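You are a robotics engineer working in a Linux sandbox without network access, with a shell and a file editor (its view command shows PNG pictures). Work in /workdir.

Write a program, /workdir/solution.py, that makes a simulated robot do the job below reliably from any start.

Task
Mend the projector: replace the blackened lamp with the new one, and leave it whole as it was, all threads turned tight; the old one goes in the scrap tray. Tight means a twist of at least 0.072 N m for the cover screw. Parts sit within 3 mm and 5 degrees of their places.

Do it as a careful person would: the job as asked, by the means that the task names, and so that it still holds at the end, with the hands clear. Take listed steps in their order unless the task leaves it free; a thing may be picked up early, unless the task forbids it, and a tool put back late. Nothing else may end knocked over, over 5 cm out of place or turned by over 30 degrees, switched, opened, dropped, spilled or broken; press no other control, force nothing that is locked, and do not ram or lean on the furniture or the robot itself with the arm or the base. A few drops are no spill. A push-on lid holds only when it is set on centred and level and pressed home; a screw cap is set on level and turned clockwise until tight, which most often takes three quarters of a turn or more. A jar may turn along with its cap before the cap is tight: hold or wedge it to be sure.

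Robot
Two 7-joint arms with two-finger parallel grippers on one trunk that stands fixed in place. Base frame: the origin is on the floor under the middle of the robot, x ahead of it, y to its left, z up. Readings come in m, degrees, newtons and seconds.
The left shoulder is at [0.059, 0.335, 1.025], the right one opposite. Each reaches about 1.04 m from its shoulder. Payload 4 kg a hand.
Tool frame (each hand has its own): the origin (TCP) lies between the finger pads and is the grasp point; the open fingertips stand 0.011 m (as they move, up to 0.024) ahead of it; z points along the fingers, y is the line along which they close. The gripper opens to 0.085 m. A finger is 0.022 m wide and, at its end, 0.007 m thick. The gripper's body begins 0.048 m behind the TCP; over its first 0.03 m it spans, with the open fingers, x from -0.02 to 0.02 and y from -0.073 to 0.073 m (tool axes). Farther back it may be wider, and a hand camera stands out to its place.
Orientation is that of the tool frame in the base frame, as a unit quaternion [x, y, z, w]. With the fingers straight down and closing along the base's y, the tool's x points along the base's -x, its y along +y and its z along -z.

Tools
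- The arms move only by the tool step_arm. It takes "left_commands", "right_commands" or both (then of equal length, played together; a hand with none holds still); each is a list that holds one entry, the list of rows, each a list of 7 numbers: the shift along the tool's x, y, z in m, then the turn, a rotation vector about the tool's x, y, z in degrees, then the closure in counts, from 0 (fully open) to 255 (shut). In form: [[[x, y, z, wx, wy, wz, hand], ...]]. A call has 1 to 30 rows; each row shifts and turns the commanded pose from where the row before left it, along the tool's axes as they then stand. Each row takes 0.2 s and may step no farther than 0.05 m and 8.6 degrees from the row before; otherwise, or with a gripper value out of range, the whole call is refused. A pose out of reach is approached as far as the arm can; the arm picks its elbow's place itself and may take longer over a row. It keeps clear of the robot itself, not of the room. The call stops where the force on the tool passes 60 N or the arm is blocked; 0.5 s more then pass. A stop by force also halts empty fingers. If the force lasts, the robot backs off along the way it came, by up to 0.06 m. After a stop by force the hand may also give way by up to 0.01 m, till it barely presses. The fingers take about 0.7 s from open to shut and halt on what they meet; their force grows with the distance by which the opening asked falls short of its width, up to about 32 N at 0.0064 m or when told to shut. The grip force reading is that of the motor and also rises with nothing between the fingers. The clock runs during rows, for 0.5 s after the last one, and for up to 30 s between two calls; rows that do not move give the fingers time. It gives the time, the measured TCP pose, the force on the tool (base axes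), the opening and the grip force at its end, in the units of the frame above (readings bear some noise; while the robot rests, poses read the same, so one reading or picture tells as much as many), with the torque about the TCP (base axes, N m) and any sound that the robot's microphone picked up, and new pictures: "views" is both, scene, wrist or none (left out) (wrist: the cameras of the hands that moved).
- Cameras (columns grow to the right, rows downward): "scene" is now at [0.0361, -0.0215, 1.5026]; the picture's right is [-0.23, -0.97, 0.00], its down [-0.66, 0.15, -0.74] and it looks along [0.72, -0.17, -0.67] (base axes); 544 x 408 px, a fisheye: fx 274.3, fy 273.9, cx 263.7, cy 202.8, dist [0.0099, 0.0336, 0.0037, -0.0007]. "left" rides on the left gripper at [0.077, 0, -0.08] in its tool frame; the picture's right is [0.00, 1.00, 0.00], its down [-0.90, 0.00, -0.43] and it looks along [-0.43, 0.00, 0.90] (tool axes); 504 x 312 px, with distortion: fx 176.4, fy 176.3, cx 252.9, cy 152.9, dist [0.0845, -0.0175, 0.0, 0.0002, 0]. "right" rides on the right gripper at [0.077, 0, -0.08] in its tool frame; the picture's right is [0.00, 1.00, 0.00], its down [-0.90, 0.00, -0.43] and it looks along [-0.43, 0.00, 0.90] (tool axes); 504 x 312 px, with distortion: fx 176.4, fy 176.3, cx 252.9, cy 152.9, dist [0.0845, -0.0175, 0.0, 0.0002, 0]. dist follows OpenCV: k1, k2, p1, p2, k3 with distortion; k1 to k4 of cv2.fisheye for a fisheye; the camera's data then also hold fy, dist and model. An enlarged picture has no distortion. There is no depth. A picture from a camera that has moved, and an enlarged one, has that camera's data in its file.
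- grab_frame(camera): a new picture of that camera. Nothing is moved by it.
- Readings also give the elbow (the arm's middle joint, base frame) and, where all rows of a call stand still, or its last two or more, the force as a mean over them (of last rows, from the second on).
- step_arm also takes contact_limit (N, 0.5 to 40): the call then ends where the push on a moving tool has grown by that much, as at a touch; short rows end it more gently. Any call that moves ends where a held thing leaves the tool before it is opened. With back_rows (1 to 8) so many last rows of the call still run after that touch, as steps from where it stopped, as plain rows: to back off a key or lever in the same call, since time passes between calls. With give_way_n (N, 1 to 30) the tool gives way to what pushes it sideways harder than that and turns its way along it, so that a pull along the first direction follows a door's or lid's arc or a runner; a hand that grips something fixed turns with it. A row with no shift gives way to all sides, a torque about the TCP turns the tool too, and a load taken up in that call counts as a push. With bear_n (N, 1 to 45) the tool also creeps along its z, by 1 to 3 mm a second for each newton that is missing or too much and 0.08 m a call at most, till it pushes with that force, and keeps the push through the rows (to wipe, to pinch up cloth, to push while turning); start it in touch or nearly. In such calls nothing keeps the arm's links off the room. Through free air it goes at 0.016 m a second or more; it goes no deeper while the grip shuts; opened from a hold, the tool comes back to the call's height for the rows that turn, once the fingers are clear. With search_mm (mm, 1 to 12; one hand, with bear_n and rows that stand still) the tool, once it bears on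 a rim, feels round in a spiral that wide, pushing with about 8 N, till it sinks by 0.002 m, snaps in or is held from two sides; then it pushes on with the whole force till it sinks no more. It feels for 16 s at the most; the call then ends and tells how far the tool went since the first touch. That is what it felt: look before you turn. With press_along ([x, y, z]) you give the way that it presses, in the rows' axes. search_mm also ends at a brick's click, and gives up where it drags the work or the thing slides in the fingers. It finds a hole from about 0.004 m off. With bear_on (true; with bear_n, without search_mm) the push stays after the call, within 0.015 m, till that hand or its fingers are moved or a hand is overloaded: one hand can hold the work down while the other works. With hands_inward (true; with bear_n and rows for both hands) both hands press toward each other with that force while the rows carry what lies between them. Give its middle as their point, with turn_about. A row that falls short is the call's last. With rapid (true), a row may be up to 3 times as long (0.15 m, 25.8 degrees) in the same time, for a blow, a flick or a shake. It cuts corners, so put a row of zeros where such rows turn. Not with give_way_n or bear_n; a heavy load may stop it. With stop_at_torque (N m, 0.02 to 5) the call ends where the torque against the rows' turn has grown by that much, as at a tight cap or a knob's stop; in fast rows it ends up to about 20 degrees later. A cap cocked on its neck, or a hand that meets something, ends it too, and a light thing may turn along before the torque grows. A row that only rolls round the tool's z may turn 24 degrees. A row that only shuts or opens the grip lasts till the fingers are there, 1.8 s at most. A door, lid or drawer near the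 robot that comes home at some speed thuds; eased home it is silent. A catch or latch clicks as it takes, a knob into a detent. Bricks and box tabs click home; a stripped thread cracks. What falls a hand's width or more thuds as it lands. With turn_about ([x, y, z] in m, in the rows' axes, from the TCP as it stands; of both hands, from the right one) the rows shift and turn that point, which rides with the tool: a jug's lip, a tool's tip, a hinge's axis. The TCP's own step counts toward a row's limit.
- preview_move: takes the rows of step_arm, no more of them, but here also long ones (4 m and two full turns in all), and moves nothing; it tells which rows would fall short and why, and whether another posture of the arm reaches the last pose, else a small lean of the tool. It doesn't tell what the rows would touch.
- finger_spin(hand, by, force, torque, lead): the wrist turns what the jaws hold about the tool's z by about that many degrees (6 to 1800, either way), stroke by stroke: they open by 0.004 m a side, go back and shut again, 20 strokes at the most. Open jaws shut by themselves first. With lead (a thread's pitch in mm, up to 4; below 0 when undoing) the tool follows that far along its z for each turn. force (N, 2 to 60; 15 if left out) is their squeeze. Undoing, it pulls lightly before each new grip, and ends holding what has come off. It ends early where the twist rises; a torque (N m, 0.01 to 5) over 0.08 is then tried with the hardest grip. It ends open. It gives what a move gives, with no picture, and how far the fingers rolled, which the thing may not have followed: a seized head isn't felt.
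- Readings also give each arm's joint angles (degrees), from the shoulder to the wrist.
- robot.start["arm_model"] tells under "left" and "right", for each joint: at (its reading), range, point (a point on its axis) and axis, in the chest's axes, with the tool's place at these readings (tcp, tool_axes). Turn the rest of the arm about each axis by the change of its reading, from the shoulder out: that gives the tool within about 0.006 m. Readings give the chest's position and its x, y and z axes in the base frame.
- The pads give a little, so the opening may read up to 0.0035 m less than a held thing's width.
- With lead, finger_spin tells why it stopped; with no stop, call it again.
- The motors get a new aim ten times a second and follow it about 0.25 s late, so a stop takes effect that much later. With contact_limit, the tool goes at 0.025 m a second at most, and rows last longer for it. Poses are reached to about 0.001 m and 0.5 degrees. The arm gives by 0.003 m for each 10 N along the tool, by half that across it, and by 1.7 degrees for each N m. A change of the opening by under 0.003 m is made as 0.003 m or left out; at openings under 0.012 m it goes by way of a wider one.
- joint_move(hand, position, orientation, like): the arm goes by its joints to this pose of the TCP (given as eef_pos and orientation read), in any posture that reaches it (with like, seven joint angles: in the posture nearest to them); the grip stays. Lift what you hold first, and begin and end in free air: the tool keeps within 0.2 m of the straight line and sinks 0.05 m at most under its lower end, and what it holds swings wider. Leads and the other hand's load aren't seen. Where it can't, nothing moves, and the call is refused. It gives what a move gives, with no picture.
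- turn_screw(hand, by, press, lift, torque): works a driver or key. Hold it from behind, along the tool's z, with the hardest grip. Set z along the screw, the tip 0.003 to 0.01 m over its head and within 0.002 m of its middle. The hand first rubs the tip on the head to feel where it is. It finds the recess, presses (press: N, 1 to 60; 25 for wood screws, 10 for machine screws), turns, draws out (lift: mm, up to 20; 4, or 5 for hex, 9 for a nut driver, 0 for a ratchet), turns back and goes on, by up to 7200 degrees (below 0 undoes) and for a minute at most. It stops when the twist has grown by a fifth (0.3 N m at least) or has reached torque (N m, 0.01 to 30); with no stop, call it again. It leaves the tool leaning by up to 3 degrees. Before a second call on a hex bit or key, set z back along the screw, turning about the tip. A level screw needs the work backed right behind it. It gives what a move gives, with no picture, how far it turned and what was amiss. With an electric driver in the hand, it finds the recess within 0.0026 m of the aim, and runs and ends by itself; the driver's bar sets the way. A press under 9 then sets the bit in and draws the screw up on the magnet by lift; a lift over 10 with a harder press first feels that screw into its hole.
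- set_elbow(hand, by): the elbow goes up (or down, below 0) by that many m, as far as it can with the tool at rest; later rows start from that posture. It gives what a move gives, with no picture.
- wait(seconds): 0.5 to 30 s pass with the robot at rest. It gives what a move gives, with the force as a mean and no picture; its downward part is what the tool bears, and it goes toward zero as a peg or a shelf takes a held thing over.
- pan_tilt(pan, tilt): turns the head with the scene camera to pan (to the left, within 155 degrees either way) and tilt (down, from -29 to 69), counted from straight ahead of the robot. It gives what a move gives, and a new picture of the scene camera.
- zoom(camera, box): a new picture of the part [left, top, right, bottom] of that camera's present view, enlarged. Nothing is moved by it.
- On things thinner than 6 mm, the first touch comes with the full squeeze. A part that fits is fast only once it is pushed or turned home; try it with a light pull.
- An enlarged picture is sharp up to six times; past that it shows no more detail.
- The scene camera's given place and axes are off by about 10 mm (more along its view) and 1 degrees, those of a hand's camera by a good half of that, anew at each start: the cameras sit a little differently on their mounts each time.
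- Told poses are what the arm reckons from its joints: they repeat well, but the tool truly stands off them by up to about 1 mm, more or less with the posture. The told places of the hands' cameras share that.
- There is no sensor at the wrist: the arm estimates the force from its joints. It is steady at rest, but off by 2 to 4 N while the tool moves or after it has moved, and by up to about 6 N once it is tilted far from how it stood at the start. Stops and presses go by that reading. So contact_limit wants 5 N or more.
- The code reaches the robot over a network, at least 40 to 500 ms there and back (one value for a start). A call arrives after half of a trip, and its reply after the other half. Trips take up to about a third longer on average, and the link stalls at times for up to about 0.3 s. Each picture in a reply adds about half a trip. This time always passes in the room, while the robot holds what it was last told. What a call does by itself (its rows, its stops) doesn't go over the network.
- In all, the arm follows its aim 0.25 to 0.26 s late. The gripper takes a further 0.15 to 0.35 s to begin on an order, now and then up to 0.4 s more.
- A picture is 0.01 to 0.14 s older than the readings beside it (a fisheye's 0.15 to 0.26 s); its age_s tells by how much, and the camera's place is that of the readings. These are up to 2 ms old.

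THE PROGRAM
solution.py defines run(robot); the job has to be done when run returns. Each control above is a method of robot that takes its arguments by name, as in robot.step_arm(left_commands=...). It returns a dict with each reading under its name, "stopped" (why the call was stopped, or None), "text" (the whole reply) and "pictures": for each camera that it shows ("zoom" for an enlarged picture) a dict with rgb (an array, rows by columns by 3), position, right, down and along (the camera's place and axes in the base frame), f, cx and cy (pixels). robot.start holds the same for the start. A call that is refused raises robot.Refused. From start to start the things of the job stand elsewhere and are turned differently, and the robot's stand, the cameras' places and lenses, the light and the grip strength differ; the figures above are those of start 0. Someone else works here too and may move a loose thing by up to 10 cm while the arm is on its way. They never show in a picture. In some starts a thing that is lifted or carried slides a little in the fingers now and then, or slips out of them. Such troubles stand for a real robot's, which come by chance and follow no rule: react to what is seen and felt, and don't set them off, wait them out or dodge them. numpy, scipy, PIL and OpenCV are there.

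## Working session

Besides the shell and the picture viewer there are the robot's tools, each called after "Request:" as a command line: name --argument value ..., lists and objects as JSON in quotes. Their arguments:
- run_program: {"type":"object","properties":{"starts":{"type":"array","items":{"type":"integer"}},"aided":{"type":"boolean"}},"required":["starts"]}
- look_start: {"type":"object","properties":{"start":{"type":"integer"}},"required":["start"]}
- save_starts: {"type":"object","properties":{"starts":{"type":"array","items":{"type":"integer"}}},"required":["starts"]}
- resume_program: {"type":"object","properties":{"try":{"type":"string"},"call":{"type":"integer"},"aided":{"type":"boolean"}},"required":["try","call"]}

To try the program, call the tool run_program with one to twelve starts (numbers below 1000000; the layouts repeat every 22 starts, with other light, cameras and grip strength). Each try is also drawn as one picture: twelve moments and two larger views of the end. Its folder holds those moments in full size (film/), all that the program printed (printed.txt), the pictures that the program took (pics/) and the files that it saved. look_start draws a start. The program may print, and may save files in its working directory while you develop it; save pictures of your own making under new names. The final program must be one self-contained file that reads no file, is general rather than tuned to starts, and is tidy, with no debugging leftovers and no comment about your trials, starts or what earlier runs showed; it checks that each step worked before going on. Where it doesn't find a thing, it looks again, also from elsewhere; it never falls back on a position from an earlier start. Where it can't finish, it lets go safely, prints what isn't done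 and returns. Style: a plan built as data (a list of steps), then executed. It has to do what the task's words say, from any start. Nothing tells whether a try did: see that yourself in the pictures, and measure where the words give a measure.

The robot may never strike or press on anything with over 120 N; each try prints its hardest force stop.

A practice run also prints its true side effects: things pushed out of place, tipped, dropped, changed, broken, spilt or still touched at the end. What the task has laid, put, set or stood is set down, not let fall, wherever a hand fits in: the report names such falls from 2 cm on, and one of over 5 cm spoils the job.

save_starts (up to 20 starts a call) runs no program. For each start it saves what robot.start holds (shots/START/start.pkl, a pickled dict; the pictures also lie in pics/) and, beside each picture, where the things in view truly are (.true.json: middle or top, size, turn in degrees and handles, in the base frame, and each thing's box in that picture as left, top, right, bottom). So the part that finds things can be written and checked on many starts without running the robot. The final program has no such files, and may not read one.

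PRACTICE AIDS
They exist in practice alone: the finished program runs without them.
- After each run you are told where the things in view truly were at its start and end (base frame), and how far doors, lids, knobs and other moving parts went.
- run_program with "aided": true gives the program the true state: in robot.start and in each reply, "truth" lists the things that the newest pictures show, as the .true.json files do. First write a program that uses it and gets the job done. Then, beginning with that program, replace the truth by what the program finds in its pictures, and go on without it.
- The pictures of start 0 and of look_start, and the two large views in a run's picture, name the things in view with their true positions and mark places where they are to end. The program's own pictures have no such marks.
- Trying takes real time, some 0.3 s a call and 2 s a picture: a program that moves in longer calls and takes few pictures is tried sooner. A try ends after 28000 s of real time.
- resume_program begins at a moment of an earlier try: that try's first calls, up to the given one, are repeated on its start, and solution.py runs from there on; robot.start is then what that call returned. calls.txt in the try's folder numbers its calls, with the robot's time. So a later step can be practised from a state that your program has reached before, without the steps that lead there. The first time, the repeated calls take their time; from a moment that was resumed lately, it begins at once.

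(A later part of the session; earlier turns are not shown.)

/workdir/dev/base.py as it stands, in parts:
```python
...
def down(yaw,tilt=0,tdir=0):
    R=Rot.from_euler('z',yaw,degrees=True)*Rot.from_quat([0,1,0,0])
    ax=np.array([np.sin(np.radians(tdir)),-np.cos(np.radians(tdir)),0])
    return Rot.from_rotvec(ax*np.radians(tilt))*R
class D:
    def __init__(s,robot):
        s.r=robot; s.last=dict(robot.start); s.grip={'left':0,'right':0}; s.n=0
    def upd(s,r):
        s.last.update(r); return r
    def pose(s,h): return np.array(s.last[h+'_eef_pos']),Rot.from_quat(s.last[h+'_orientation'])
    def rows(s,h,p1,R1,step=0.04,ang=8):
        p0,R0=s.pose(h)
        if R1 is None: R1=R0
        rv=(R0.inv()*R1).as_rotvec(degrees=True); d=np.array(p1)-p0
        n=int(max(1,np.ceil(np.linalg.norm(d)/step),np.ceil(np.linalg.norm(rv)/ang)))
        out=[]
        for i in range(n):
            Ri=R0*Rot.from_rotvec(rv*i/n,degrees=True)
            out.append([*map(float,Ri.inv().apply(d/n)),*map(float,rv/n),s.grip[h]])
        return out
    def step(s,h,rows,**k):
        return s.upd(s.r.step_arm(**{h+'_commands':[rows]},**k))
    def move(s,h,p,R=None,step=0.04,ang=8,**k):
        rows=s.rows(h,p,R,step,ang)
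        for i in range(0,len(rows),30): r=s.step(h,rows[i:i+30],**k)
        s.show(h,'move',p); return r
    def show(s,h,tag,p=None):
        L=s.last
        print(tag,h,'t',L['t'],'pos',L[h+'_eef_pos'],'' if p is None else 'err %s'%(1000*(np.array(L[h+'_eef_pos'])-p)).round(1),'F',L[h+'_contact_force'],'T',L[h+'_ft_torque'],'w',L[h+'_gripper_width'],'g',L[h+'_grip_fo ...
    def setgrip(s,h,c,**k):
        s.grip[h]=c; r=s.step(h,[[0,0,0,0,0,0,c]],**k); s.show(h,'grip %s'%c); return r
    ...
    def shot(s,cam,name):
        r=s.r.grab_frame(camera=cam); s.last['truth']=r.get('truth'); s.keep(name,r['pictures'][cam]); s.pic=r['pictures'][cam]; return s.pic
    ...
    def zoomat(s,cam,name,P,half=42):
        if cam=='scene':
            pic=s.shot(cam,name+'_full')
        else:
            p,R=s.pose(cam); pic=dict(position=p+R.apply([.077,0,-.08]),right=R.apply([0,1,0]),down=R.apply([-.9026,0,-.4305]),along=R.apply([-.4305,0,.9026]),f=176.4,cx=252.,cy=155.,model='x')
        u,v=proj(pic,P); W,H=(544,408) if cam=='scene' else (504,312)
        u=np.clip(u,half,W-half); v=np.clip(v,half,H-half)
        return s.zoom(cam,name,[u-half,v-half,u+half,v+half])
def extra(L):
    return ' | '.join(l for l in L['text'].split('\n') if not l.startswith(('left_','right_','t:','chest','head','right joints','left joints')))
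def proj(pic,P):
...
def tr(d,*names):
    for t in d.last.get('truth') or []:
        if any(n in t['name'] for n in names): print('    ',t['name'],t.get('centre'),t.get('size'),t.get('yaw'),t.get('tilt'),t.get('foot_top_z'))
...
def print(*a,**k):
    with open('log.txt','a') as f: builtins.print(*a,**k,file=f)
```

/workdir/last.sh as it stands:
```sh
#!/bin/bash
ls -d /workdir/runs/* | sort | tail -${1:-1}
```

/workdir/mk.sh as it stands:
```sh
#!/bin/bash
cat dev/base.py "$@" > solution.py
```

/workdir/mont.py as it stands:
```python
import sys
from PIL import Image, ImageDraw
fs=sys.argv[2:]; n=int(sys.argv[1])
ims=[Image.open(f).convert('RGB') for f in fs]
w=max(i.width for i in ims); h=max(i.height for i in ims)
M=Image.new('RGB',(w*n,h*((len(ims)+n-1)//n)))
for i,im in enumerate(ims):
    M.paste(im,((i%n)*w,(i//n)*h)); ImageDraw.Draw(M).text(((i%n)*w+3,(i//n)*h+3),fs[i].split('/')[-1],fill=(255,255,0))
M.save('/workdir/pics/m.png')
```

```bash
cd $(/workdir/last.sh) && cat log.txt | cut -c1-700
```

```text
move right t 3.0 pos [0.6463, -0.0039, 0.9508] err [0.3 0.1 0.8] F [1.1, 3.5, 1.5] T [-0.55, 0.15, -0.01] w 0.0853 g 0.1 j [26.5, 58.3, -10.6, 30.0, 9.0, 92.0, 66.2]  
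t: 3.0
left_eef_pos: [0.4871, 0.2404, 1.0541]
left_orientation: [0.0, 1.0, -0.002, 0.001]
left_contact_force: [0.5, 0.0, 0.4]
left_ft_torque: [-0.04, 0.11, 0.01]
left_gripper_width: 0.0853
left_grip_force: 0.0
left_joint angles: [-12.6, 21.3, -35.3, 82.8, 12.2, 79.6, 156.9]
left_elbow: [0.2041, 0.3689, 1.418]
right_eef_pos: [0.6463, -0.0039, 0.9508]
right_orientation: [0.656, 0.755, 0.001, 0.0]
right_contact_force: [1.1, 3.5, 1.5]
right_ft_torque: [-0.55, 0.15, -0.01]
right_gripper_width: 0.0853
right_grip_force: 0.1
right_joint angles: [26.5, 58.3, -10.6, 30.0, 9.0, 92.0, 66.2]
right_elbow: [0.3823, -0.1759, 1.247]
right joints allow a turn about the tool's z of: [250.0, -110.0]
chest position: [0.0001, -0.0, 1.0245]
chest axes: [[1.0, 0.0001, 0.0], [-0.0001, 1.0, 0.0], [0.0, 0.0, 1.0]]
head pan, tilt: [-13.2, 42.3]
dict_keys(['stopped', 'text', 't', 'left_eef_pos', 'left_orientation', 'left_contact_force', 'left_ft_torque', 'left_gripper_width', 'left_grip_force', 'left_joint angles', 'left_elbow', 'right_eef_pos', 'right_orientation', 'right_contact_force', 'right_ft_torque', 'right_gripper_width', 'right_grip_force', 'right_joint angles', 'right_elbow', "right joints allow a turn about the tool's z of", 'chest position', 'chest axes', 'head pan, tilt', 'pictures'])
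[0, 0, 0, 0, 0, 0] 1 4.0 [0.6459, -0.0038, 0.9505] [0.656, 0.755, 0.001, 0.0] [1.1, 3.8, 1.4] [-0.55, 0.14, 0.02] 66.2 None
[0, 0, 0, 0, 0, 0] 5 5.7 [0.6459, -0.0038, 0.9505] [0.656, 0.755, 0.001, 0.0] [1.0, 3.8, 1.4] [-0.56, 0.13, 0.03] 66.2 None
[0.0003, 0, 0, 0, 0, 0] 1 6.6 [0.6459, -0.0038, 0.9505] [0.656, 0.755, 0.001, 0.0] [1.0, 3.9, 1.4] [-0.56, 0.12, 0.03] 66.2 None
[0.0003, 0, 0, 0, 0, 0] 1 7.6 [0.6459, -0.0039, 0.9505] [0.656, 0.755, 0.001, 0.0] [1.0, 3.9, 1.4] [-0.56, 0.13, 0.02] 66.2 None
[0.0003, 0, 0, 0, 0, 0] 1 8.5 [0.6462, -0.0029, 0.9502] [0.656, 0.755, 0.001, 0.0] [1.5, 3.5, 1.5] [-0.49, 0.23, 0.01] 66.2 None
[0.0003, 0, 0, 0, 0, 0] 1 9.4 [0.6462, -0.003, 0.9502] [0.656, 0.755, 0.001, 0.0] [1.4, 3.5, 1.4] [-0.48, 0.22, 0.01] 66.2 None
[0.0003, 0, 0, 0, 0, 0] 1 10.3 [0.6463, -0.003, 0.9502] [0.656, 0.755, 0.001, 0.0] [1.4, 3.5, 1.5] [-0.48, 0.22, 0.01] 66.2 None
[0.0003, 0, 0, 0, 0, 0] 1 11.3 [0.6464, -0.0018, 0.9504] [0.656, 0.755, 0.001, 0.0] [1.2, 3.5, 1.5] [-0.48, 0.18, 0.05] 66.2 None
[-0.0003, 0, 0, 0, 0, 0] 1 12.2 [0.6465, -0.002, 0.9503] [0.656, 0.755, 0.001, 0.0] [1.2, 3.5, 1.6] [-0.48, 0.17, 0.05] 66.2 None
[-0.0003, 0, 0, 0, 0, 0] 1 13.2 [0.6463, -0.003, 0.9503] [0.656, 0.755, 0.001, 0.0] [0.5, 3.9, 1.8] [-0.56, 0.12, 0.05] 66.2 None
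[-0.0003, 0, 0, 0, 0, 0] 1 14.1 [0.6462, -0.0029, 0.9504] [0.656, 0.755, 0.001, 0.0] [0.5, 3.9, 1.7] [-0.57, 0.12, 0.05] 66.2 None
[-0.0003, 0, 0, 0, 0, 0] 1 15.0 [0.6462, -0.0029, 0.9503] [0.656, 0.755, 0.001, 0.0] [0.3, 3.9, 1.6] [-0.57, 0.1, 0.05] 66.2 None
[-0.0003, 0, 0, 0, 0, 0] 1 15.9 [0.646, -0.004, 0.9504] [0.656, 0.755, 0.001, 0.0] [0.1, 3.8, 1.6] [-0.53, 0.13, 0.04] 66.2 None
[-0.0003, 0, 0, 0, 0, 0] 1 16.8 [0.6459, -0.0039, 0.9505] [0.656, 0.755, 0.001, 0.0] [0.2, 3.9, 1.6] [-0.54, 0.14, 0.04] 66.2 None
[0, 0.0003, 0, 0, 0, 0] 1 17.9 [0.6459, -0.0039, 0.9505] [0.656, 0.755, 0.001, 0.0] [0.2, 3.9, 1.6] [-0.54, 0.14, 0.04] 66.2 None
[0, 0.0003, 0, 0, 0, 0] 1 18.8 [0.647, -0.0042, 0.9505] [0.656, 0.755, 0.001, 0.0] [0.0, 4.5, 1.6] [-0.68, 0.06, 0.06] 66.3 None
[0, 0.0003, 0, 0, 0, 0] 1 19.8 [0.6469, -0.0041, 0.9504] [0.656, 0.755, 0.001, 0.0] [0.0, 4.5, 1.7] [-0.69, 0.06, 0.06] 66.3 None
[0, 0.0003, 0, 0, 0, 0] 1 20.7 [0.647, -0.0041, 0.9504] [0.656, 0.755, 0.001, 0.0] [0.0, 4.5, 1.6] [-0.68, 0.06, 0.06] 66.3 None
[0, -0.0003, 0, 0, 0, 0] 1 21.6 [0.647, -0.0041, 0.9504] [0.656, 0.755, 0.001, 0.0] [0.0, 4.5, 1.6] [-0.68, 0.06, 0.06] 66.3 None
[0, -0.0003, 0, 0, 0, 0] 1 22.5 [0.647, -0.0041, 0.9504] [0.656, 0.755, 0.001, 0.0] [0.0, 4.5, 1.7] [-0.67, 0.07, 0.06] 66.3 None
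[0, -0.0003, 0, 0, 0, 0] 1 23.4 [0.647, -0.0041, 0.9504] [0.656, 0.755, 0.001, 0.0] [0.0, 4.5, 1.7] [-0.68, 0.07, 0.06] 66.3 None
[0, -0.0003, 0, 0, 0, 0] 1 24.4 [0.646, -0.004, 0.9505] [0.656, 0.755, 0.001, 0.0] [0.7, 4.2, 1.3] [-0.6, 0.18, 0.08] 66.2 None
[0, 0, 0.0003, 0, 0, 0] 1 25.3 [0.646, -0.0041, 0.9505] [0.656, 0.755, 0.001, 0.0] [0.8, 4.1, 1.4] [-0.58, 0.19, 0.08] 66.2 None
[0, 0, 0.0003, 0, 0, 0] 1 26.2 [0.6463, -0.0039, 0.9494] [0.656, 0.755, 0.001, 0.0] [0.3, 3.7, 1.8] [-0.53, 0.13, 0.09] 66.2 None
[0, 0, 0.0003, 0, 0, 0] 1 27.2 [0.6462, -0.0039, 0.9494] [0.656, 0.755, 0.001, 0.0] [0.2, 3.7, 1.8] [-0.53, 0.12, 0.09] 66.2 None
[0, 0, 0.0003, 0, 0, 0] 1 28.1 [0.6462, -0.0039, 0.9494] [0.656, 0.755, 0.001, 0.0] [0.3, 3.8, 1.8] [-0.54, 0.13, 0.09] 66.2 None
[0, 0, -0.0003, 0, 0, 0] 1 29.1 [0.6462, -0.0039, 0.9494] [0.656, 0.755, 0.001, 0.0] [0.3, 3.7, 1.7] [-0.53, 0.14, 0.09] 66.2 None
[0, 0, -0.0003, 0, 0, 0] 1 30.0 [0.6462, -0.0039, 0.9494] [0.656, 0.755, 0.001, 0.0] [0.4, 3.7, 1.8] [-0.53, 0.14, 0.08] 66.2 None
[0, 0, -0.0003, 0, 0, 0] 1 30.9 [0.6459, -0.004, 0.9504] [0.656, 0.755, 0.001, 0.0] [0.4, 3.7, 2.0] [-0.53, 0.13, 0.06] 66.2 None
[0, 0, -0.0003, 0, 0, 0] 1 31.8 [0.646, -0.004, 0.9504] [0.656, 0.755, 0.001, 0.0] [0.4, 3.8, 2.0] [-0.53, 0.12, 0.06] 66.2 None
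[0, 0, -0.01, 0, 0, 0] 3 33.3 [0.646, -0.0038, 0.9802] [0.655, 0.755, 0.001, 0.0] [0.9, 2.4, 0.8] [-0.3, 0.13, 0.04] 66.9 None
[0, 0, 0.01, 0, 0, 0] 3 34.6 [0.6465, -0.0042, 0.9502] [0.656, 0.755, 0.001, 0.0] [-0.8, 4.5, 0.5] [-0.64, -0.12, 0.01] 66.3 None
[0, 0.01, 0, 0, 0, 0] 3 36.1 [0.6748, -0.0002, 0.9497] [0.655, 0.755, 0.002, 0.0] [-1.5, 3.0, 0.4] [-0.47, -0.22, -0.06] 69.6 None
[0, -0.01, 0, 0, 0, 0] 3 37.4 [0.6468, -0.0046, 0.9508] [0.656, 0.755, 0.003, 0.0] [-0.6, 1.9, 0.0] [-0.23, -0.02, -0.11] 66.3 None
[0.01, 0, 0, 0, 0, 0] 3 38.7 [0.642, 0.0258, 0.9497] [0.656, 0.755, 0.002, 0.0] [-0.6, 3.3, 0.5] [-0.48, -0.08, -0.05] 64.6 None
[-0.01, 0, 0, 0, 0, 0] 3 40.0 [0.6466, -0.004, 0.9499] [0.655, 0.755, 0.003, -0.001] [-1.7, 3.7, 0.4] [-0.44, -0.11, 0.08] 66.3 None
[0, 0, 0, 0, 0, 20] 2 41.4 [0.6464, -0.0035, 0.9497] [0.876, 0.483, 0.0, -0.001] [2.0, 2.2, 1.0] [-0.27, 0.19, -0.05] 33.1 None
[0, 0, 0, 0, 0, 20] 2 42.8 [0.6468, -0.0038, 0.95] [0.988, 0.157, 0.001, -0.002] [-1.2, 3.3, -0.6] [-0.41, -0.16, -0.05] -1.4 None
[0, 0, 0, 0, 0, 20] 2 44.3 [0.6462, -0.0048, 0.9504] [0.981, -0.192, 0.002, 0.0] [-1.9, 2.5, 1.6] [-0.4, -0.36, -0.14] -40.0 None
[0, 0, 0, 0, 0, 20] 2 45.7 [0.6465, -0.0041, 0.9506] [0.857, -0.516, 0.002, -0.001] [0.7, 2.9, 0.0] [-0.38, 0.06, 0.07] -78.7 None
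[0, 0, 0, 0, 0, -20] 2 47.0 [0.6462, -0.0037, 0.9509] [0.982, -0.189, 0.002, 0.001] [-1.4, 2.9, -0.1] [-0.31, -0.28, -0.06] -44.5 None
[0, 0, 0, 0, 0, -20] 2 48.5 [0.6463, -0.0043, 0.9507] [0.988, 0.157, 0.001, 0.002] [-1.5, 2.6, 1.1] [-0.36, -0.24, -0.01] -11.8 None
[0, 0, 0, 0, 0, -20] 2 49.8 [0.6466, -0.0043, 0.9508] [0.874, 0.486, 0.001, 0.002] [-1.0, 3.3, 1.2] [-0.4, -0.13, -0.03] 21.7 None
[0, 0, 0, 0, 0, -20] 2 51.3 [0.6468, -0.004, 0.9505] [0.656, 0.755, 0.001, 0.002] [-1.8, 3.0, -0.3] [-0.47, -0.36, 0.07] 59.7 None
[0, 0, 0, 0, 0, 20] 10 55.3 [0.6465, -0.0041, 0.9506] [-0.627, 0.779, -0.002, 0.0] [-0.2, 1.7, -1.4] [-0.29, 0.01, -0.09] -122.0 None
[0, 0, 0, 0, 0, -20] 10 59.3 [0.6463, -0.0044, 0.9504] [0.654, 0.756, 0.001, 0.002] [-2.8, 4.1, 0.1] [-0.71, -0.35, -0.05] 60.4 None
{'stopped': None, 'text': 'right hand would fall short: row 2 (row 2: joint 4 at its end (1 is at the shoulder); short by 0.171 m and 0.0 degrees; no clear posture reaches the last pose from here)', 'right hand would fall short': 'row 2 (row 2: joint 4 at its end (1 is at the shoulder); short by 0.171 m and 0.0 degrees; no clear posture reaches the last pose from here)', 'pictures': {}}
dict_keys(['right']) {'position': array([0.6347, 0.0722, 1.0313]), 'right': array([0.9902, 0.14  , 0.0034]), 'down': array([ 0.1248, -0.8933,  0.4318]), 'along': array([ 0.0635, -0.4271, -0.9019]), 'f': 176.4, 'cx': 252.9, 'cy': 152.9, 'fy': 176.3, 'dist': array([ 0.0845, -0.0175,  0.    ,  0.0002,  0.    ]), 'model': 'radial', 'age_s': 0.026}
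```

```bash
cd /workdir && python3 - <<'E'
s=open('dev/base.py').read()
s=s.replace("""s.grip={'left':0,'right':0}; s.n=0
""","""s.grip={'left':0,'right':0}; s.n=0; s.cmd={}
        s.sync('left'); s.sync('right')
    def sync(s,h): s.cmd[h]=s.pose(h)
""")
s=s.replace("""        p0,R0=s.pose(h)
        if R1""","""        p0,R0=s.cmd[h]
        if R1""")
s=s.replace("""        return s.upd(s.r.step_arm(**{h+'_commands':[rows]},**k))
""","""        r=s.upd(s.r.step_arm(**{h+'_commands':[rows]},**k))
        p,R=s.cmd[h]
        for row in rows:
            p=p+R.apply(row[:3]); R=R*Rot.from_rotvec(row[3:6],degrees=True)
        s.cmd[h]=(p,R)
        if r['stopped'] or set(k)&{'bear_n','give_way_n'}: s.sync(h)
        return r
    def spin(s,h,**k):
        r=s.upd(s.r.finger_spin(hand=h,**k)); s.sync(h); s.show(h,'spin %s'%k); return r
    def rel(s,h,dp,**k): return s.move(h,s.cmd[h][0]+np.array(dp),None,**k)
    def wait(s,h,t=0.5): s.upd(s.r.wait(seconds=t)); s.show(h,'wait')
""")
s=s.replace("'j',L[h+'_joint angles'],","'j7',L[h+'_joint angles'][-1],").replace("'STOP %s'%L['stopped']","'STOP %s'%L['stopped'][:90]")
s=s.replace("'left joints'))","'left joints','stopped'))")
open('dev/base.py','w').write(s)
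E
cat > dev/e4.py <<'E'
def run(robot):
    d=D(robot); h='right'
    S=np.array([0.666,-0.038,0.887]); S2=np.array([0.626,0.03,0.887])
    d.spin(h,by=-720,force=40,lead=-0.7)
    d.zoomat(h,'a0',S); d.shot(h,'f');tr(d,'cover screw')
    d.setgrip(h,255)
    d.rel(h,[0,0,0.03],step=0.005)
    d.zoomat(h,'a1',S+[0,0,0.02],70); d.shot(h,'f');tr(d,'cover screw')
    d.zoomat('scene','a2',S+[0,0,0.03],45)
    d.move(h,[0.70,-0.3,0.95],down(-82))
    d.move(h,[0.74,-0.3,0.83],down(-82))
    d.shot(h,'a3');d.zoomat(h,'a4',[0.75,-0.3,0.76],80)
    d.move(h,[0.74,-0.3,0.83],down(0))
    d.shot(h,'a5');d.zoomat(h,'a6',[0.75,-0.3,0.76],80)
E
./mk.sh dev/e4.py
```

```text
(no output)
```

Request:
resume_program --try "006_start0" --call 21 --aided true

```text
start 0: the program ran to its end; ended at 221 s after 16 calls; force stops 0; side effects: pj screw0 is still touched; picture: runs/008_start0/film.png
truly, at the start (base frame, m): projector middle [0.638, 0.055, 0.81], turned -82.0 degrees; lamp middle [0.787, -0.163, 0.776], turned 168.0 degrees; lamp cover middle [0.646, -0.004, 0.843], turned -82.0 degrees; cover screw middle [0.666, -0.038, 0.882], turned -82.0 degrees; cover screw middle [0.626, 0.03, 0.882], turned -82.0 degrees; scrap tray top [0.707, 0.282, 0.744], turned -72.0 degrees; scrap tray middle [0.707, 0.282, 0.752], turned -72.0 degrees; stubby screwdriver middle [0.673, -0.19, 0.764], turned -84.0 degrees; projector board middle [0.675, -0.25, 0.75], turned -84.0 degrees
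truly, at the end (base frame, m): projector middle [0.638, 0.055, 0.81], turned -82.0 degrees; lamp middle [0.787, -0.163, 0.776], turned 168.0 degrees; lamp cover middle [0.646, -0.004, 0.843], turned -82.0 degrees; cover screw middle [0.741, -0.3, 0.804], turned 63.0 degrees; cover screw middle [0.626, 0.03, 0.882], turned -82.0 degrees; scrap tray top [0.707, 0.282, 0.744], turned -72.0 degrees; projector board middle [0.675, -0.25, 0.75], turned -84.0 degrees; stubby screwdriver middle [0.673, -0.19, 0.764], turned -84.0 degrees; projector leaflet middle [0.964, -0.013, 0.873], turned -83.0 degrees; scrap tray middle [0.707, 0.282, 0.752], turned -72.0 degrees
```

```bash
cd $(/workdir/last.sh) && pwd && cat log.txt | cut -c1-330; python3 /workdir/mont.py 4 a?.png
```

```text
/workdir/runs/008_start0
spin {'by': -720, 'force': 40, 'lead': -0.7} right t 205.5 pos [0.6648, -0.037, 0.9154]  F [0.3, 1.6, -0.1] T [-0.14, 0.03, -0.16] w 0.0088 g 31.4 j7 156.4 STOP it has come off its thread and is still held fingers rolled: -270.0 | strokes: 3
     cover screw [0.666, -0.037, 0.89] [0.009, 0.009, 0.01] 73.0 2 [0.884, 0.895]
     cover screw [0.626, 0.03, 0.882] [0.009, 0.009, 0.01] -82.0 0 [0.877, 0.887]
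grip 255 right t 207.2 pos [0.6648, -0.0371, 0.9153]  F [0.2, 1.6, 0.0] T [-0.14, 0.02, -0.16] w 0.0088 g 31.4 j7 156.4  
move right t 209.4 pos [0.6644, -0.0371, 0.9468] err [-0.4 -0.1  1.4] F [-0.1, 1.7, -2.8] T [-0.16, -0.2, -0.16] w 0.0088 g 32.1 j7 157.5  
     cover screw [0.666, -0.037, 0.921] [0.009, 0.009, 0.01] 73.0 2 [0.915, 0.926]
     cover screw [0.626, 0.03, 0.882] [0.009, 0.009, 0.01] -82.0 0 [0.877, 0.887]
move right t 214.3 pos [0.7001, -0.3006, 0.9503] err [ 0.1 -0.6  0.3] F [-1.2, 2.2, 1.2] T [-0.25, -0.06, -0.07] w 0.0088 g 32.2 j7 91.1  
move right t 216.0 pos [0.7402, -0.2997, 0.8301] err [0.2 0.3 0.1] F [-0.7, 3.3, -1.3] T [-0.55, -0.02, -0.08] w 0.0088 g 32.0 j7 91.5  
move right t 219.8 pos [0.7405, -0.2993, 0.8296] err [ 0.5  0.7 -0.4] F [-0.9, 0.8, 1.3] T [0.01, -0.13, 0.01] w 0.0088 g 32.1 j7 168.7  
```

View /workdir/pics/m.png

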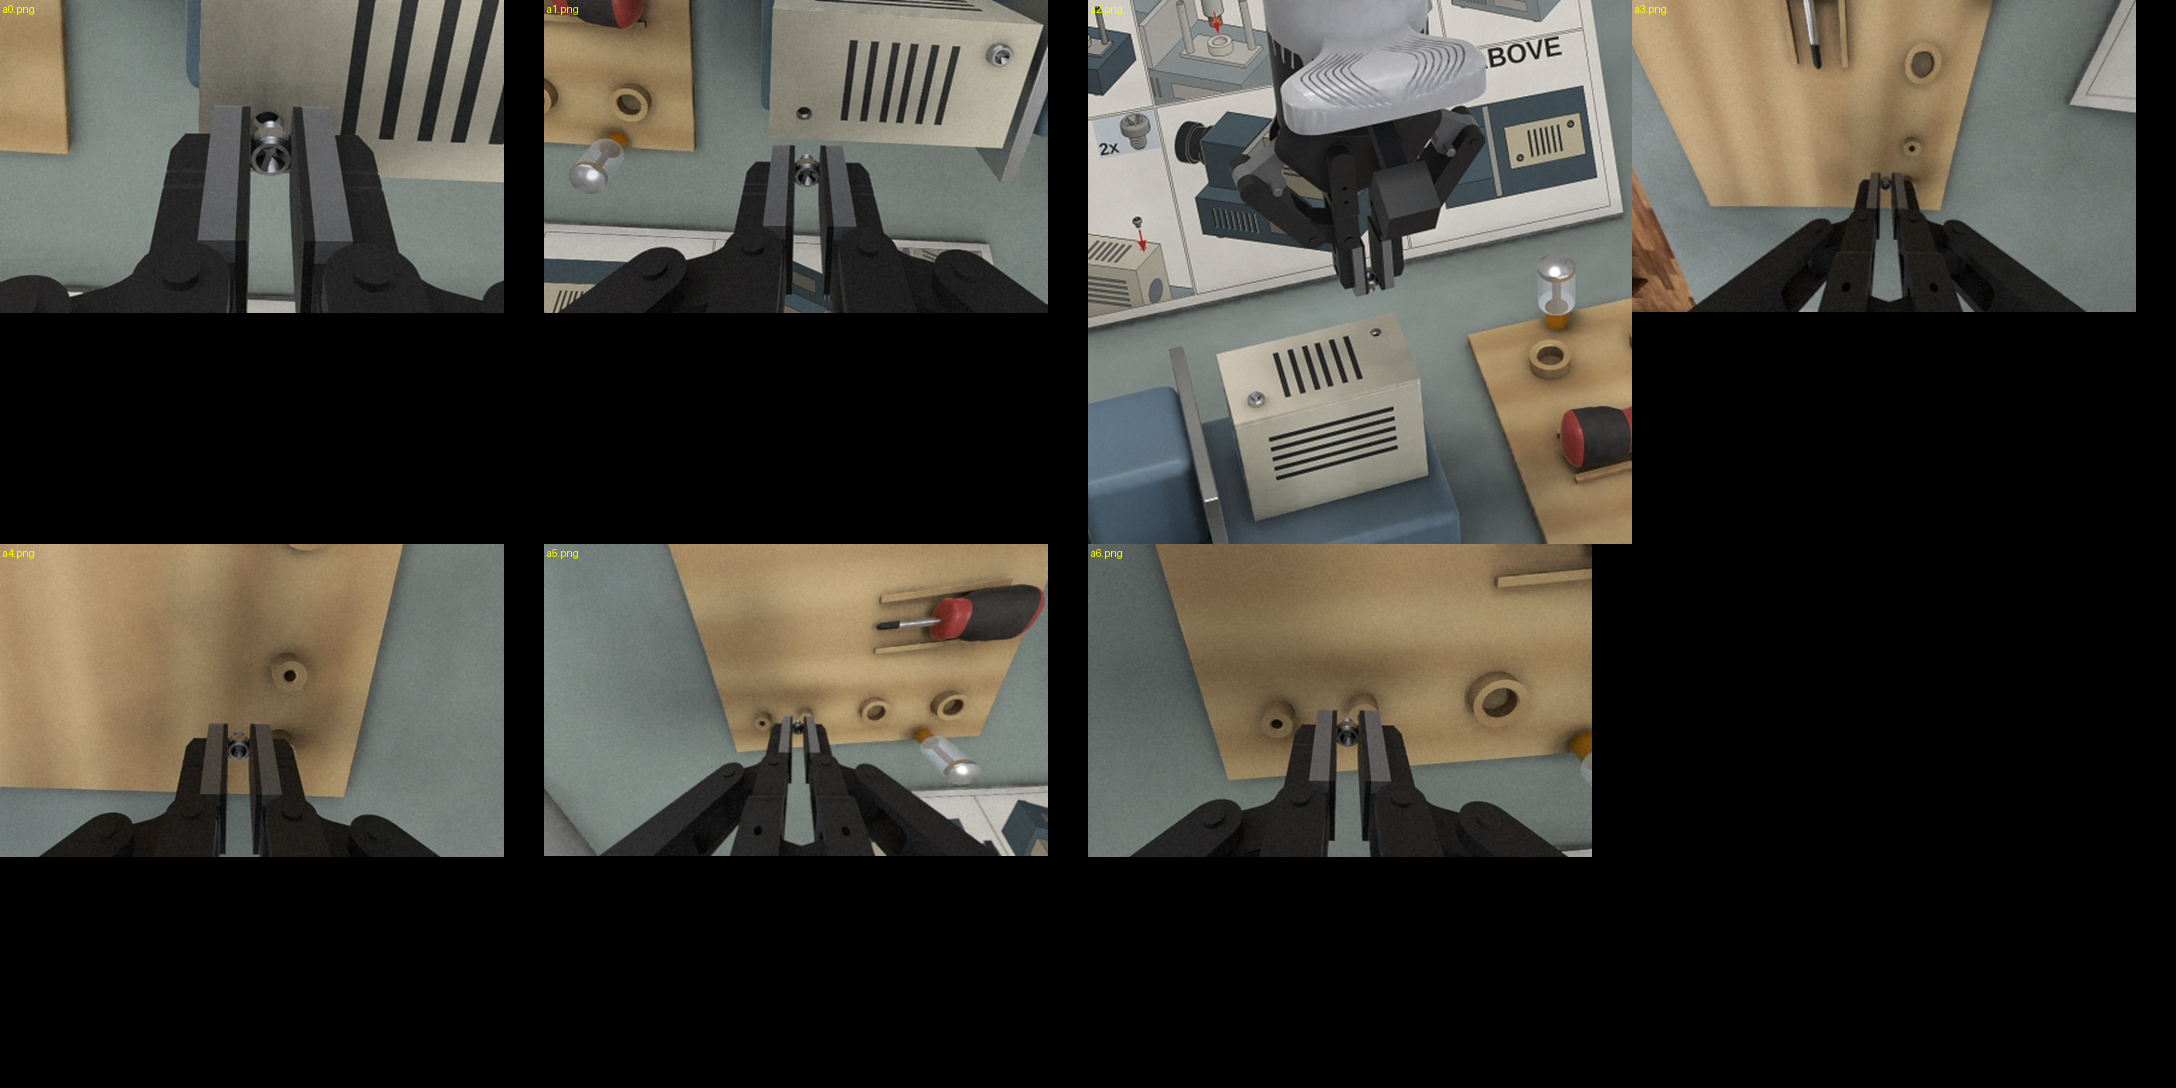

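```bash
cd /workdir && cat > dev/ana.py <<'E'
import numpy as np,pickle,cv2,glob,json
from scipy.spatial.transform import Rotation as Rot
np.set_printoptions(precision=4,suppress=True,linewidth=160)
def load(run,name):
    d=glob.glob(f'/workdir/runs/{run}*')[0]
    return pickle.load(open(f'{d}/{name}.pkl','rb'))
def ray(p,u,v):
    x,y=(u-p['cx'])/p['f'],(v-p['cy'])/p.get('fy',p['f'])
    if p.get('model')=='radial':
        x,y=cv2.undistortPoints(np.array([[[x,y]]],float),np.eye(3),np.array(p['dist'],float))[0,0]
    if p.get('model')=='fisheye':
        x,y=cv2.fisheye.undistortPoints(np.array([[[x,y]]],float),np.eye(3),np.array(p['dist'],float))[0,0]
    d=p['along']+x*p['right']+y*p['down']; return d/np.linalg.norm(d)
def hit(p,u,v,z):
    d=ray(p,u,v); return p['position']+d*(z-p['position'][2])/d[2]
def tri(*obs):
    A=np.zeros((3,3));b=np.zeros(3)
    for p,u,v in obs:
        d=ray(p,u,v); M=np.eye(3)-np.outer(d,d); A+=M; b+=M@p['position']
    return np.linalg.solve(A,b)
def local(P,c,yaw):
    return Rot.from_euler('z',-yaw,degrees=True).apply(np.array(P)-np.array([c[0],c[1],0]))
E
cd dev; python3 -c "
from ana import *
a4=load('008','a4')[0];a6=load('008','a6')[0];b3=load('004','b3')[0];b4=load('004','b4')[0];b2=load('004','b2')[0]
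L=lambda P:(P,local(P,[.675,-.25],-84))
for z in (0.758,0.76):
  print(L(hit(a4,290,131,z)),L(hit(a6,189,179,z)),L(hit(a6,409,154,z)),sep='\n')
  print(L(hit(b3,69,128,z)),L(hit(b3,213,129,z)),L(hit(b3,354,133,z)),L(hit(b4,213,155,z)),L(hit(b4,307,158,z)),sep='\n')
print(tri((a4,290,131),(b3,69,128),(b4,307,158)))
"
```

```text
(array([ 0.7641, -0.2871,  0.758 ]), array([0.0462, 0.0848, 0.758 ]))
(array([ 0.7652, -0.3346,  0.758 ]), array([0.0935, 0.0809, 0.758 ]))
(array([ 0.7501, -0.2235,  0.758 ]), array([-0.0185,  0.0775,  0.758 ]))
(array([ 0.7591, -0.2918,  0.758 ]), array([0.0503, 0.0793, 0.758 ]))
(array([ 0.7498, -0.2222,  0.758 ]), array([-0.0198,  0.0773,  0.758 ]))
(array([ 0.7423, -0.1537,  0.758 ]), array([-0.0887,  0.077 ,  0.758 ]))
(array([ 0.7645, -0.3365,  0.758 ]), array([0.0954, 0.08  , 0.758 ]))
(array([ 0.7598, -0.2913,  0.758 ]), array([0.0499, 0.08  , 0.758 ]))
(array([ 0.7637, -0.2863,  0.76  ]), array([0.0453, 0.0844, 0.76  ]))
(array([ 0.7639, -0.3341,  0.76  ]), array([0.0929, 0.0796, 0.76  ]))
(array([ 0.749 , -0.2245,  0.76  ]), array([-0.0176,  0.0763,  0.76  ]))
(array([ 0.7577, -0.2909,  0.76  ]), array([0.0494, 0.078 , 0.76  ]))
(array([ 0.7485, -0.2221,  0.76  ]), array([-0.02 ,  0.076,  0.76 ]))
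(array([ 0.7411, -0.1543,  0.76  ]), array([-0.0883,  0.0757,  0.76  ]))
(array([ 0.7631, -0.3352,  0.76  ]), array([0.094 , 0.0787, 0.76  ]))
(array([ 0.7584, -0.2905,  0.76  ]), array([0.049 , 0.0787, 0.76  ]))
[ 0.767  -0.2947  0.7467]
```

```bash
cd /workdir && cat > dev/e5.py <<'E'
def stroke(d,h,deg,lead,grip,op,back=True):
    d.grip[h]=grip; d.step(h,[[0]*6+[grip]])
    n=int(np.ceil(abs(deg)/22))
    d.step(h,[[0,0,lead*deg/360/n,0,0,deg/n,grip]]*n); d.show(h,'turn')
    d.grip[h]=op; d.step(h,[[0]*6+[op]])
    d.shot(h,'f');tr(d,'cover','projector x')
    if back: d.step(h,[[0,0,0,0,0,-deg/n,op]]*n)
def run(robot):
    d=D(robot); h='right'
    S=np.array([0.666,-0.038,0.887]); S2=np.array([0.626,0.03,0.887])
    d.grip[h]=200
    d.move(h,[0.6655,-0.0375,0.9106],down(-172)); d.move(h,[0.6655,-0.0375,0.9106],down(-262))
    for i in range(2):
        stroke(d,h,-270,0.0007,255,200)
        d.zoomat(h,f'a{i}',S)
    d.rel(h,[0,0,0.02])
    d.move(h,[S2[0],S2[1],0.93]); d.move(h,[S2[0],S2[1],0.9085],step=0.005)
    for i in range(7):
        stroke(d,h,-270,0.0007,255,200)
    d.zoomat(h,f'a2',S2)
    d.rel(h,[0,0,0.03])
    d.grip[h]=30
    d.move(h,[0.646,-0.004,0.94],down(-172));d.move(h,[0.646,-0.004,0.94],down(-82))
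    d.zoomat(h,f'a3',[0.646,-0.004,0.883],60)
    d.move(h,[0.646,-0.004,0.872],step=0.01)
    d.setgrip(h,255)
    d.rel(h,[0,0,0.01],step=0.002,contact_limit=15)
    d.shot(h,'a4');tr(d,'cover','projector')
E
./mk.sh dev/e5.py
```

```text
(no output)
```

Request:
resume_program --try "006_start0" --call 21 --aided true

```text
start 0: the program ran to its end; ended at 330 s after 61 calls; force stops 0; side effects: pj cover is still touched; picture: runs/009_start0/film.png
truly, at the start (base frame, m): projector middle [0.638, 0.055, 0.81], turned -82.0 degrees; lamp middle [0.787, -0.163, 0.776], turned 168.0 degrees; lamp cover middle [0.646, -0.004, 0.843], turned -82.0 degrees; cover screw middle [0.666, -0.038, 0.882], turned -82.0 degrees; cover screw middle [0.626, 0.03, 0.882], turned -82.0 degrees; scrap tray top [0.707, 0.282, 0.744], turned -72.0 degrees; scrap tray middle [0.707, 0.282, 0.752], turned -72.0 degrees; stubby screwdriver middle [0.673, -0.19, 0.764], turned -84.0 degrees; projector board middle [0.675, -0.25, 0.75], turned -84.0 degrees
truly, at the end (base frame, m): projector middle [0.638, 0.055, 0.81], turned -82.0 degrees; lamp middle [0.787, -0.163, 0.776], turned 168.0 degrees; lamp cover middle [0.646, -0.004, 0.852], turned -82.0 degrees; cover screw middle [0.667, -0.037, 0.891], turned -32.0 degrees; cover screw middle [0.627, 0.03, 0.891], turned 74.0 degrees; scrap tray top [0.707, 0.282, 0.744], turned -72.0 degrees; stubby screwdriver middle [0.673, -0.19, 0.764], turned -84.0 degrees; projector board middle [0.675, -0.25, 0.75], turned -84.0 degrees; projector leaflet middle [0.964, -0.013, 0.873], turned -83.0 degrees; scrap tray middle [0.707, 0.282, 0.752], turned -72.0 degrees
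```

```bash
cd $(/workdir/last.sh) && pwd && cat log.txt | sed 's/\[0.009, 0.009, 0.01\]//' | cut -c1-230 | awk '!s[$0]++'; python3 /workdir/mont.py 3 a?.png
```

```text
/workdir/runs/009_start0
move right t 186.4 pos [0.6652, -0.0376, 0.911] err [-0.3 -0.1  0.4] F [0.5, 3.8, 1.2] T [-0.51, 0.13, -0.09] w 0.0183 g 0.1 j7 -16.8  
move right t 189.7 pos [0.6652, -0.0373, 0.911] err [-0.3  0.2  0.4] F [0.0, 3.5, 0.7] T [-0.33, -0.19, 0.1] w 0.0183 g 0.2 j7 -102.2  
turn right t 196.4 pos [0.6648, -0.0372, 0.9111]  F [0.1, 4.6, 0.7] T [-0.44, 0.02, -0.04] w 0.0088 g 31.7 j7 146.6  
     lamp cover [0.646, -0.004, 0.843] [0.1, 0.054, 0.082] -82.0 0 [0.802, 0.883]
     cover screw [0.666, -0.038, 0.885]  71.0 0 [0.88, 0.891]
     cover screw [0.626, 0.03, 0.882]  -82.0 0 [0.877, 0.887]
turn right t 210.2 pos [0.6647, -0.037, 0.9106]  F [-3.3, 5.3, 1.7] T [-0.34, -0.1, -0.2] w 0.0088 g 31.8 j7 147.1  
     cover screw [0.666, -0.038, 0.885]  -27.0 0 [0.88, 0.891]
move right t 218.5 pos [0.6649, -0.0378, 0.9311] err [-0.6 -0.3 -0.5] F [0.5, 1.8, -0.8] T [-0.11, 0.13, 0.0] w 0.0188 g 0.1 j7 -93.3  
move right t 219.6 pos [0.6251, 0.03, 0.9288] err [-0.9  0.  -1.2] F [-0.3, 0.4, 0.5] T [0.03, -0.08, 0.02] w 0.0188 g 0.1 j7 -99.9  
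move right t 221.3 pos [0.6259, 0.0297, 0.9073] err [-0.1 -0.3 -1.2] F [-1.8, 0.7, 3.0] T [-0.12, -0.37, 0.09] w 0.0188 g 0.1 j7 -98.7  
turn right t 227.7 pos [0.6252, 0.0302, 0.9075]  F [0.5, 3.7, -1.3] T [-0.19, -0.1, -0.06] w 0.0088 g 31.6 j7 142.2  
     cover screw [0.626, 0.03, 0.882]  -80.0 0 [0.877, 0.887]
turn right t 241.3 pos [0.6255, 0.0304, 0.9081]  F [0.1, 4.9, 2.0] T [-0.52, 0.2, -0.09] w 0.0088 g 32.0 j7 139.7  
     cover screw [0.626, 0.03, 0.883]  157.0 0 [0.877, 0.888]
turn right t 254.4 pos [0.6259, 0.0303, 0.9082]  F [1.0, 4.7, 2.4] T [-0.26, -0.14, 0.06] w 0.0088 g 32.3 j7 139.0  
     cover screw [0.626, 0.03, 0.883]  69.0 0 [0.878, 0.889]
turn right t 267.5 pos [0.6251, 0.0301, 0.9086]  F [-0.7, 3.7, 2.4] T [-0.29, 0.22, -0.04] w 0.0088 g 32.0 j7 139.5  
     cover screw [0.626, 0.03, 0.884]  -19.0 0 [0.879, 0.889]
turn right t 280.9 pos [0.6253, 0.0303, 0.9084]  F [2.1, 4.1, 2.0] T [-0.5, 0.31, -0.17] w 0.0088 g 31.7 j7 139.0  
     lamp cover [0.646, -0.004, 0.843] [0.1, 0.054, 0.082] -83.0 0 [0.802, 0.883]
     cover screw [0.626, 0.03, 0.885]  -108.0 0 [0.879, 0.89]
turn right t 294.5 pos [0.6255, 0.0302, 0.9079]  F [-2.2, 2.5, 1.9] T [-0.14, -0.25, 0.1] w 0.0088 g 31.4 j7 138.9  
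     cover screw [0.626, 0.03, 0.885]  164.0 0 [0.88, 0.89]
turn right t 308.0 pos [0.6253, 0.0298, 0.908]  F [-0.4, 5.6, 0.6] T [-0.69, 0.16, -0.09] w 0.0088 g 32.0 j7 139.3  
     cover screw [0.666, -0.037, 0.885]  -32.0 0 [0.88, 0.891]
     cover screw [0.627, 0.03, 0.885]  74.0 0 [0.88, 0.891]
move right t 316.2 pos [0.625, 0.0301, 0.937] err [-1.   0.1 -5.2] F [-0.4, 5.4, -1.3] T [-0.86, -0.06, -0.02] w 0.0188 g 0.1 j7 -99.9  
move right t 319.4 pos [0.6456, -0.004, 0.9349] err [-0.4  0.  -5.1] F [-2.5, 3.5, -2.1] T [-0.5, -0.35, -0.09] w 0.0756 g 0.0 j7 -9.3  
move right t 322.7 pos [0.6451, -0.0036, 0.9352] err [-0.9  0.4 -4.8] F [0.2, 4.8, -2.2] T [-0.63, -0.03, 0.01] w 0.0756 g 0.1 j7 77.4  
move right t 325.2 pos [0.6456, -0.004, 0.8677] err [-0.4  0.  -4.3] F [1.3, 2.0, -0.6] T [-0.15, 0.07, 0.05] w 0.0756 g 0.2 j7 79.9  
grip 255 right t 327.2 pos [0.6457, -0.0043, 0.8678]  F [1.5, 2.0, 1.7] T [-0.17, 0.12, 0.05] w 0.054 g 31.6 j7 79.9  
move right t 329.1 pos [0.6459, -0.0043, 0.877] err [-0.1 -0.3 -5. ] F [1.7, 2.2, -2.3] T [-0.2, 0.06, -0.04] w 0.054 g 32.0 j7 79.6  
     projector [0.638, 0.055, 0.81] [0.239, 0.12, 0.14] -82.0 0 [0.74, 0.88]
     lamp cover [0.646, -0.004, 0.852] [0.1, 0.054, 0.082] -82.0 0 [0.811, 0.893]
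     cover screw [0.667, -0.037, 0.892]  -32.0 0 [0.886, 0.897]
     cover screw [0.627, 0.03, 0.892]  74.0 0 [0.886, 0.897]
     projector board [0.675, -0.25, 0.75] [0.27, 0.26, 0.02] -84.0 0 [0.74, 0.76]
     projector leaflet [0.964, -0.013, 0.873] [0.42, 0.193, 0.265] -83.0 0 [0.74, 1.005]
```

```bash
cd /workdir && cat > dev/e6.py <<'E'
def run(robot):
    d=D(robot); h='right'; d.grip[h]=255
    C=np.array([0.646,-0.004,0.84])
    d.rel(h,[0,0,0.09],step=0.01,contact_limit=15)
    d.shot(h,'a0');d.zoomat('scene','a1',C+[0,0,0.03],45)
    d.move(h,[0.62,-0.3,0.97],step=0.02)
    d.move(h,[0.62,-0.3,0.825],step=0.02)
    d.rel(h,[0,0,-0.02],step=0.002,contact_limit=6)
    d.setgrip(h,20)
    d.rel(h,[0,0,0.14])
    d.shot(h,'a2');tr(d,'cover')
    d.move(h,[0.646,-0.004,0.93],down(-82))
    d.shot(h,'a3');tr(d,'')
    d.zoomat(h,'a4',C,60)
    d.move(h,[0.646,-0.004,0.93],down(8))
    d.zoomat(h,'a5',C,60)
    d.move(h,[0.646,-0.2,0.99],down(8))
    d.zoomat('scene','a6',C,30)
E
./mk.sh dev/e6.py
```

```text
(no output)
```

Request:
resume_program --try "009_start0" --call 61 --aided true

```text
start 0: the program ran to its end; ended at 312 s after 18 calls; force stops 0; side effects: none; picture: runs/010_start0/film.png
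truly, at the start (base frame, m): projector middle [0.638, 0.055, 0.81], turned -82.0 degrees; lamp middle [0.787, -0.163, 0.776], turned 168.0 degrees; lamp cover middle [0.646, -0.004, 0.843], turned -82.0 degrees; cover screw middle [0.666, -0.038, 0.882], turned -82.0 degrees; cover screw middle [0.626, 0.03, 0.882], turned -82.0 degrees; scrap tray top [0.707, 0.282, 0.744], turned -72.0 degrees; scrap tray middle [0.707, 0.282, 0.752], turned -72.0 degrees; stubby screwdriver middle [0.673, -0.19, 0.764], turned -84.0 degrees; projector board middle [0.675, -0.25, 0.75], turned -84.0 degrees
truly, at the end (base frame, m): projector middle [0.638, 0.055, 0.81], turned -82.0 degrees; lamp middle [0.787, -0.163, 0.776], turned 168.0 degrees; lamp cover middle [0.646, -0.004, 0.843], turned -83.0 degrees; cover screw middle [0.666, -0.038, 0.885], turned -27.0 degrees; cover screw middle [0.626, 0.03, 0.885], turned -108.0 degrees; scrap tray top [0.707, 0.282, 0.744], turned -72.0 degrees; stubby screwdriver middle [0.673, -0.19, 0.764], turned -84.0 degrees; projector board middle [0.675, -0.25, 0.75], turned -84.0 degrees; scrap tray middle [0.707, 0.282, 0.752], turned -72.0 degrees; projector leaflet middle [0.964, -0.013, 0.873], turned -83.0 degrees
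```

```bash
cd $(/workdir/last.sh) && pwd && cat log.txt | sed 's/\[0.009, 0.009, 0.01\]//' | cut -c1-230 | awk '!s[$0]++'; python3 /workdir/mont.py 3 a0.png a3.png a4.png a5.png a1.png a6.png
```

```text
/workdir/runs/010_start0
move right t 286.5 pos [0.6259, 0.0294, 0.9975] err [ 0.8 -0.5  0.3] F [0.2, 4.8, -1.1] T [-0.71, 0.01, -0.02] w 0.0 g 25.8 j7 147.6  
move right t 291.9 pos [0.6192, -0.3009, 0.9702] err [-0.8 -0.9  0.2] F [0.0, 3.3, 0.1] T [-0.28, -0.07, -0.15] w 0.0 g 25.9 j7 156.6  
move right t 294.3 pos [0.6185, -0.3006, 0.8258] err [-1.5 -0.6  0.8] F [0.0, 3.0, 2.7] T [-0.5, 0.05, 0.07] w 0.0 g 25.9 j7 149.6  
move right t 297.2 pos [0.6186, -0.3013, 0.8058] err [-1.4 -1.3  0.8] F [0.7, 2.7, 1.5] T [-0.35, 0.0, 0.09] w 0.0 g 25.6 j7 148.9  
grip 20 right t 299.1 pos [0.6186, -0.3013, 0.806]  F [0.7, 2.7, 1.4] T [-0.35, 0.01, 0.09] w 0.0792 g 0.0 j7 148.9  
move right t 300.8 pos [0.6189, -0.3012, 0.9467] err [-1.1 -1.2  1.7] F [-0.7, 3.9, 0.5] T [-0.57, -0.24, 0.06] w 0.0792 g 0.1 j7 155.3  
     lamp cover [0.646, -0.004, 0.843] [0.1, 0.054, 0.082] -83.0 0 [0.802, 0.883]
     cover screw [0.666, -0.038, 0.885]  -27.0 0 [0.88, 0.891]
     cover screw [0.626, 0.03, 0.885]  -108.0 0 [0.879, 0.89]
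move right t 304.7 pos [0.6453, -0.0055, 0.9315] err [-0.7 -1.5  1.5] F [-0.4, 3.1, -1.7] T [-0.42, 0.04, -0.05] w 0.0792 g 0.0 j7 57.9  
     projector [0.638, 0.055, 0.81] [0.239, 0.12, 0.14] -82.0 0 [0.74, 0.88]
     lamp [0.787, -0.163, 0.776] [0.025, 0.025, 0.057] 168.0 0 [0.748, 0.805]
     scrap tray None [0.13, 0.09] -72.0 None None
     stubby screwdriver [0.673, -0.19, 0.764] [0.095, 0.036, 0.033] -84.0 0 [0.748, 0.781]
     projector board [0.675, -0.25, 0.75] [0.27, 0.26, 0.02] -84.0 0 [0.74, 0.76]
     projector leaflet [0.964, -0.013, 0.873] [0.42, 0.193, 0.265] -83.0 0 [0.74, 1.005]
     scrap tray [0.707, 0.282, 0.752] [0.14, 0.1, 0.025] -72.0 0 [0.74, 0.765]
move right t 308.6 pos [0.645, -0.0058, 0.9303] err [-1.  -1.8  0.3] F [-0.2, 2.6, 0.9] T [-0.29, 0.06, -0.11] w 0.0792 g 0.2 j7 145.3  
move right t 311.0 pos [0.6451, -0.2011, 0.9914] err [-0.9 -1.1  1.4] F [0.8, 5.2, 0.2] T [-0.67, 0.07, -0.11] w 0.0792 g 0.1 j7 154.6  
```

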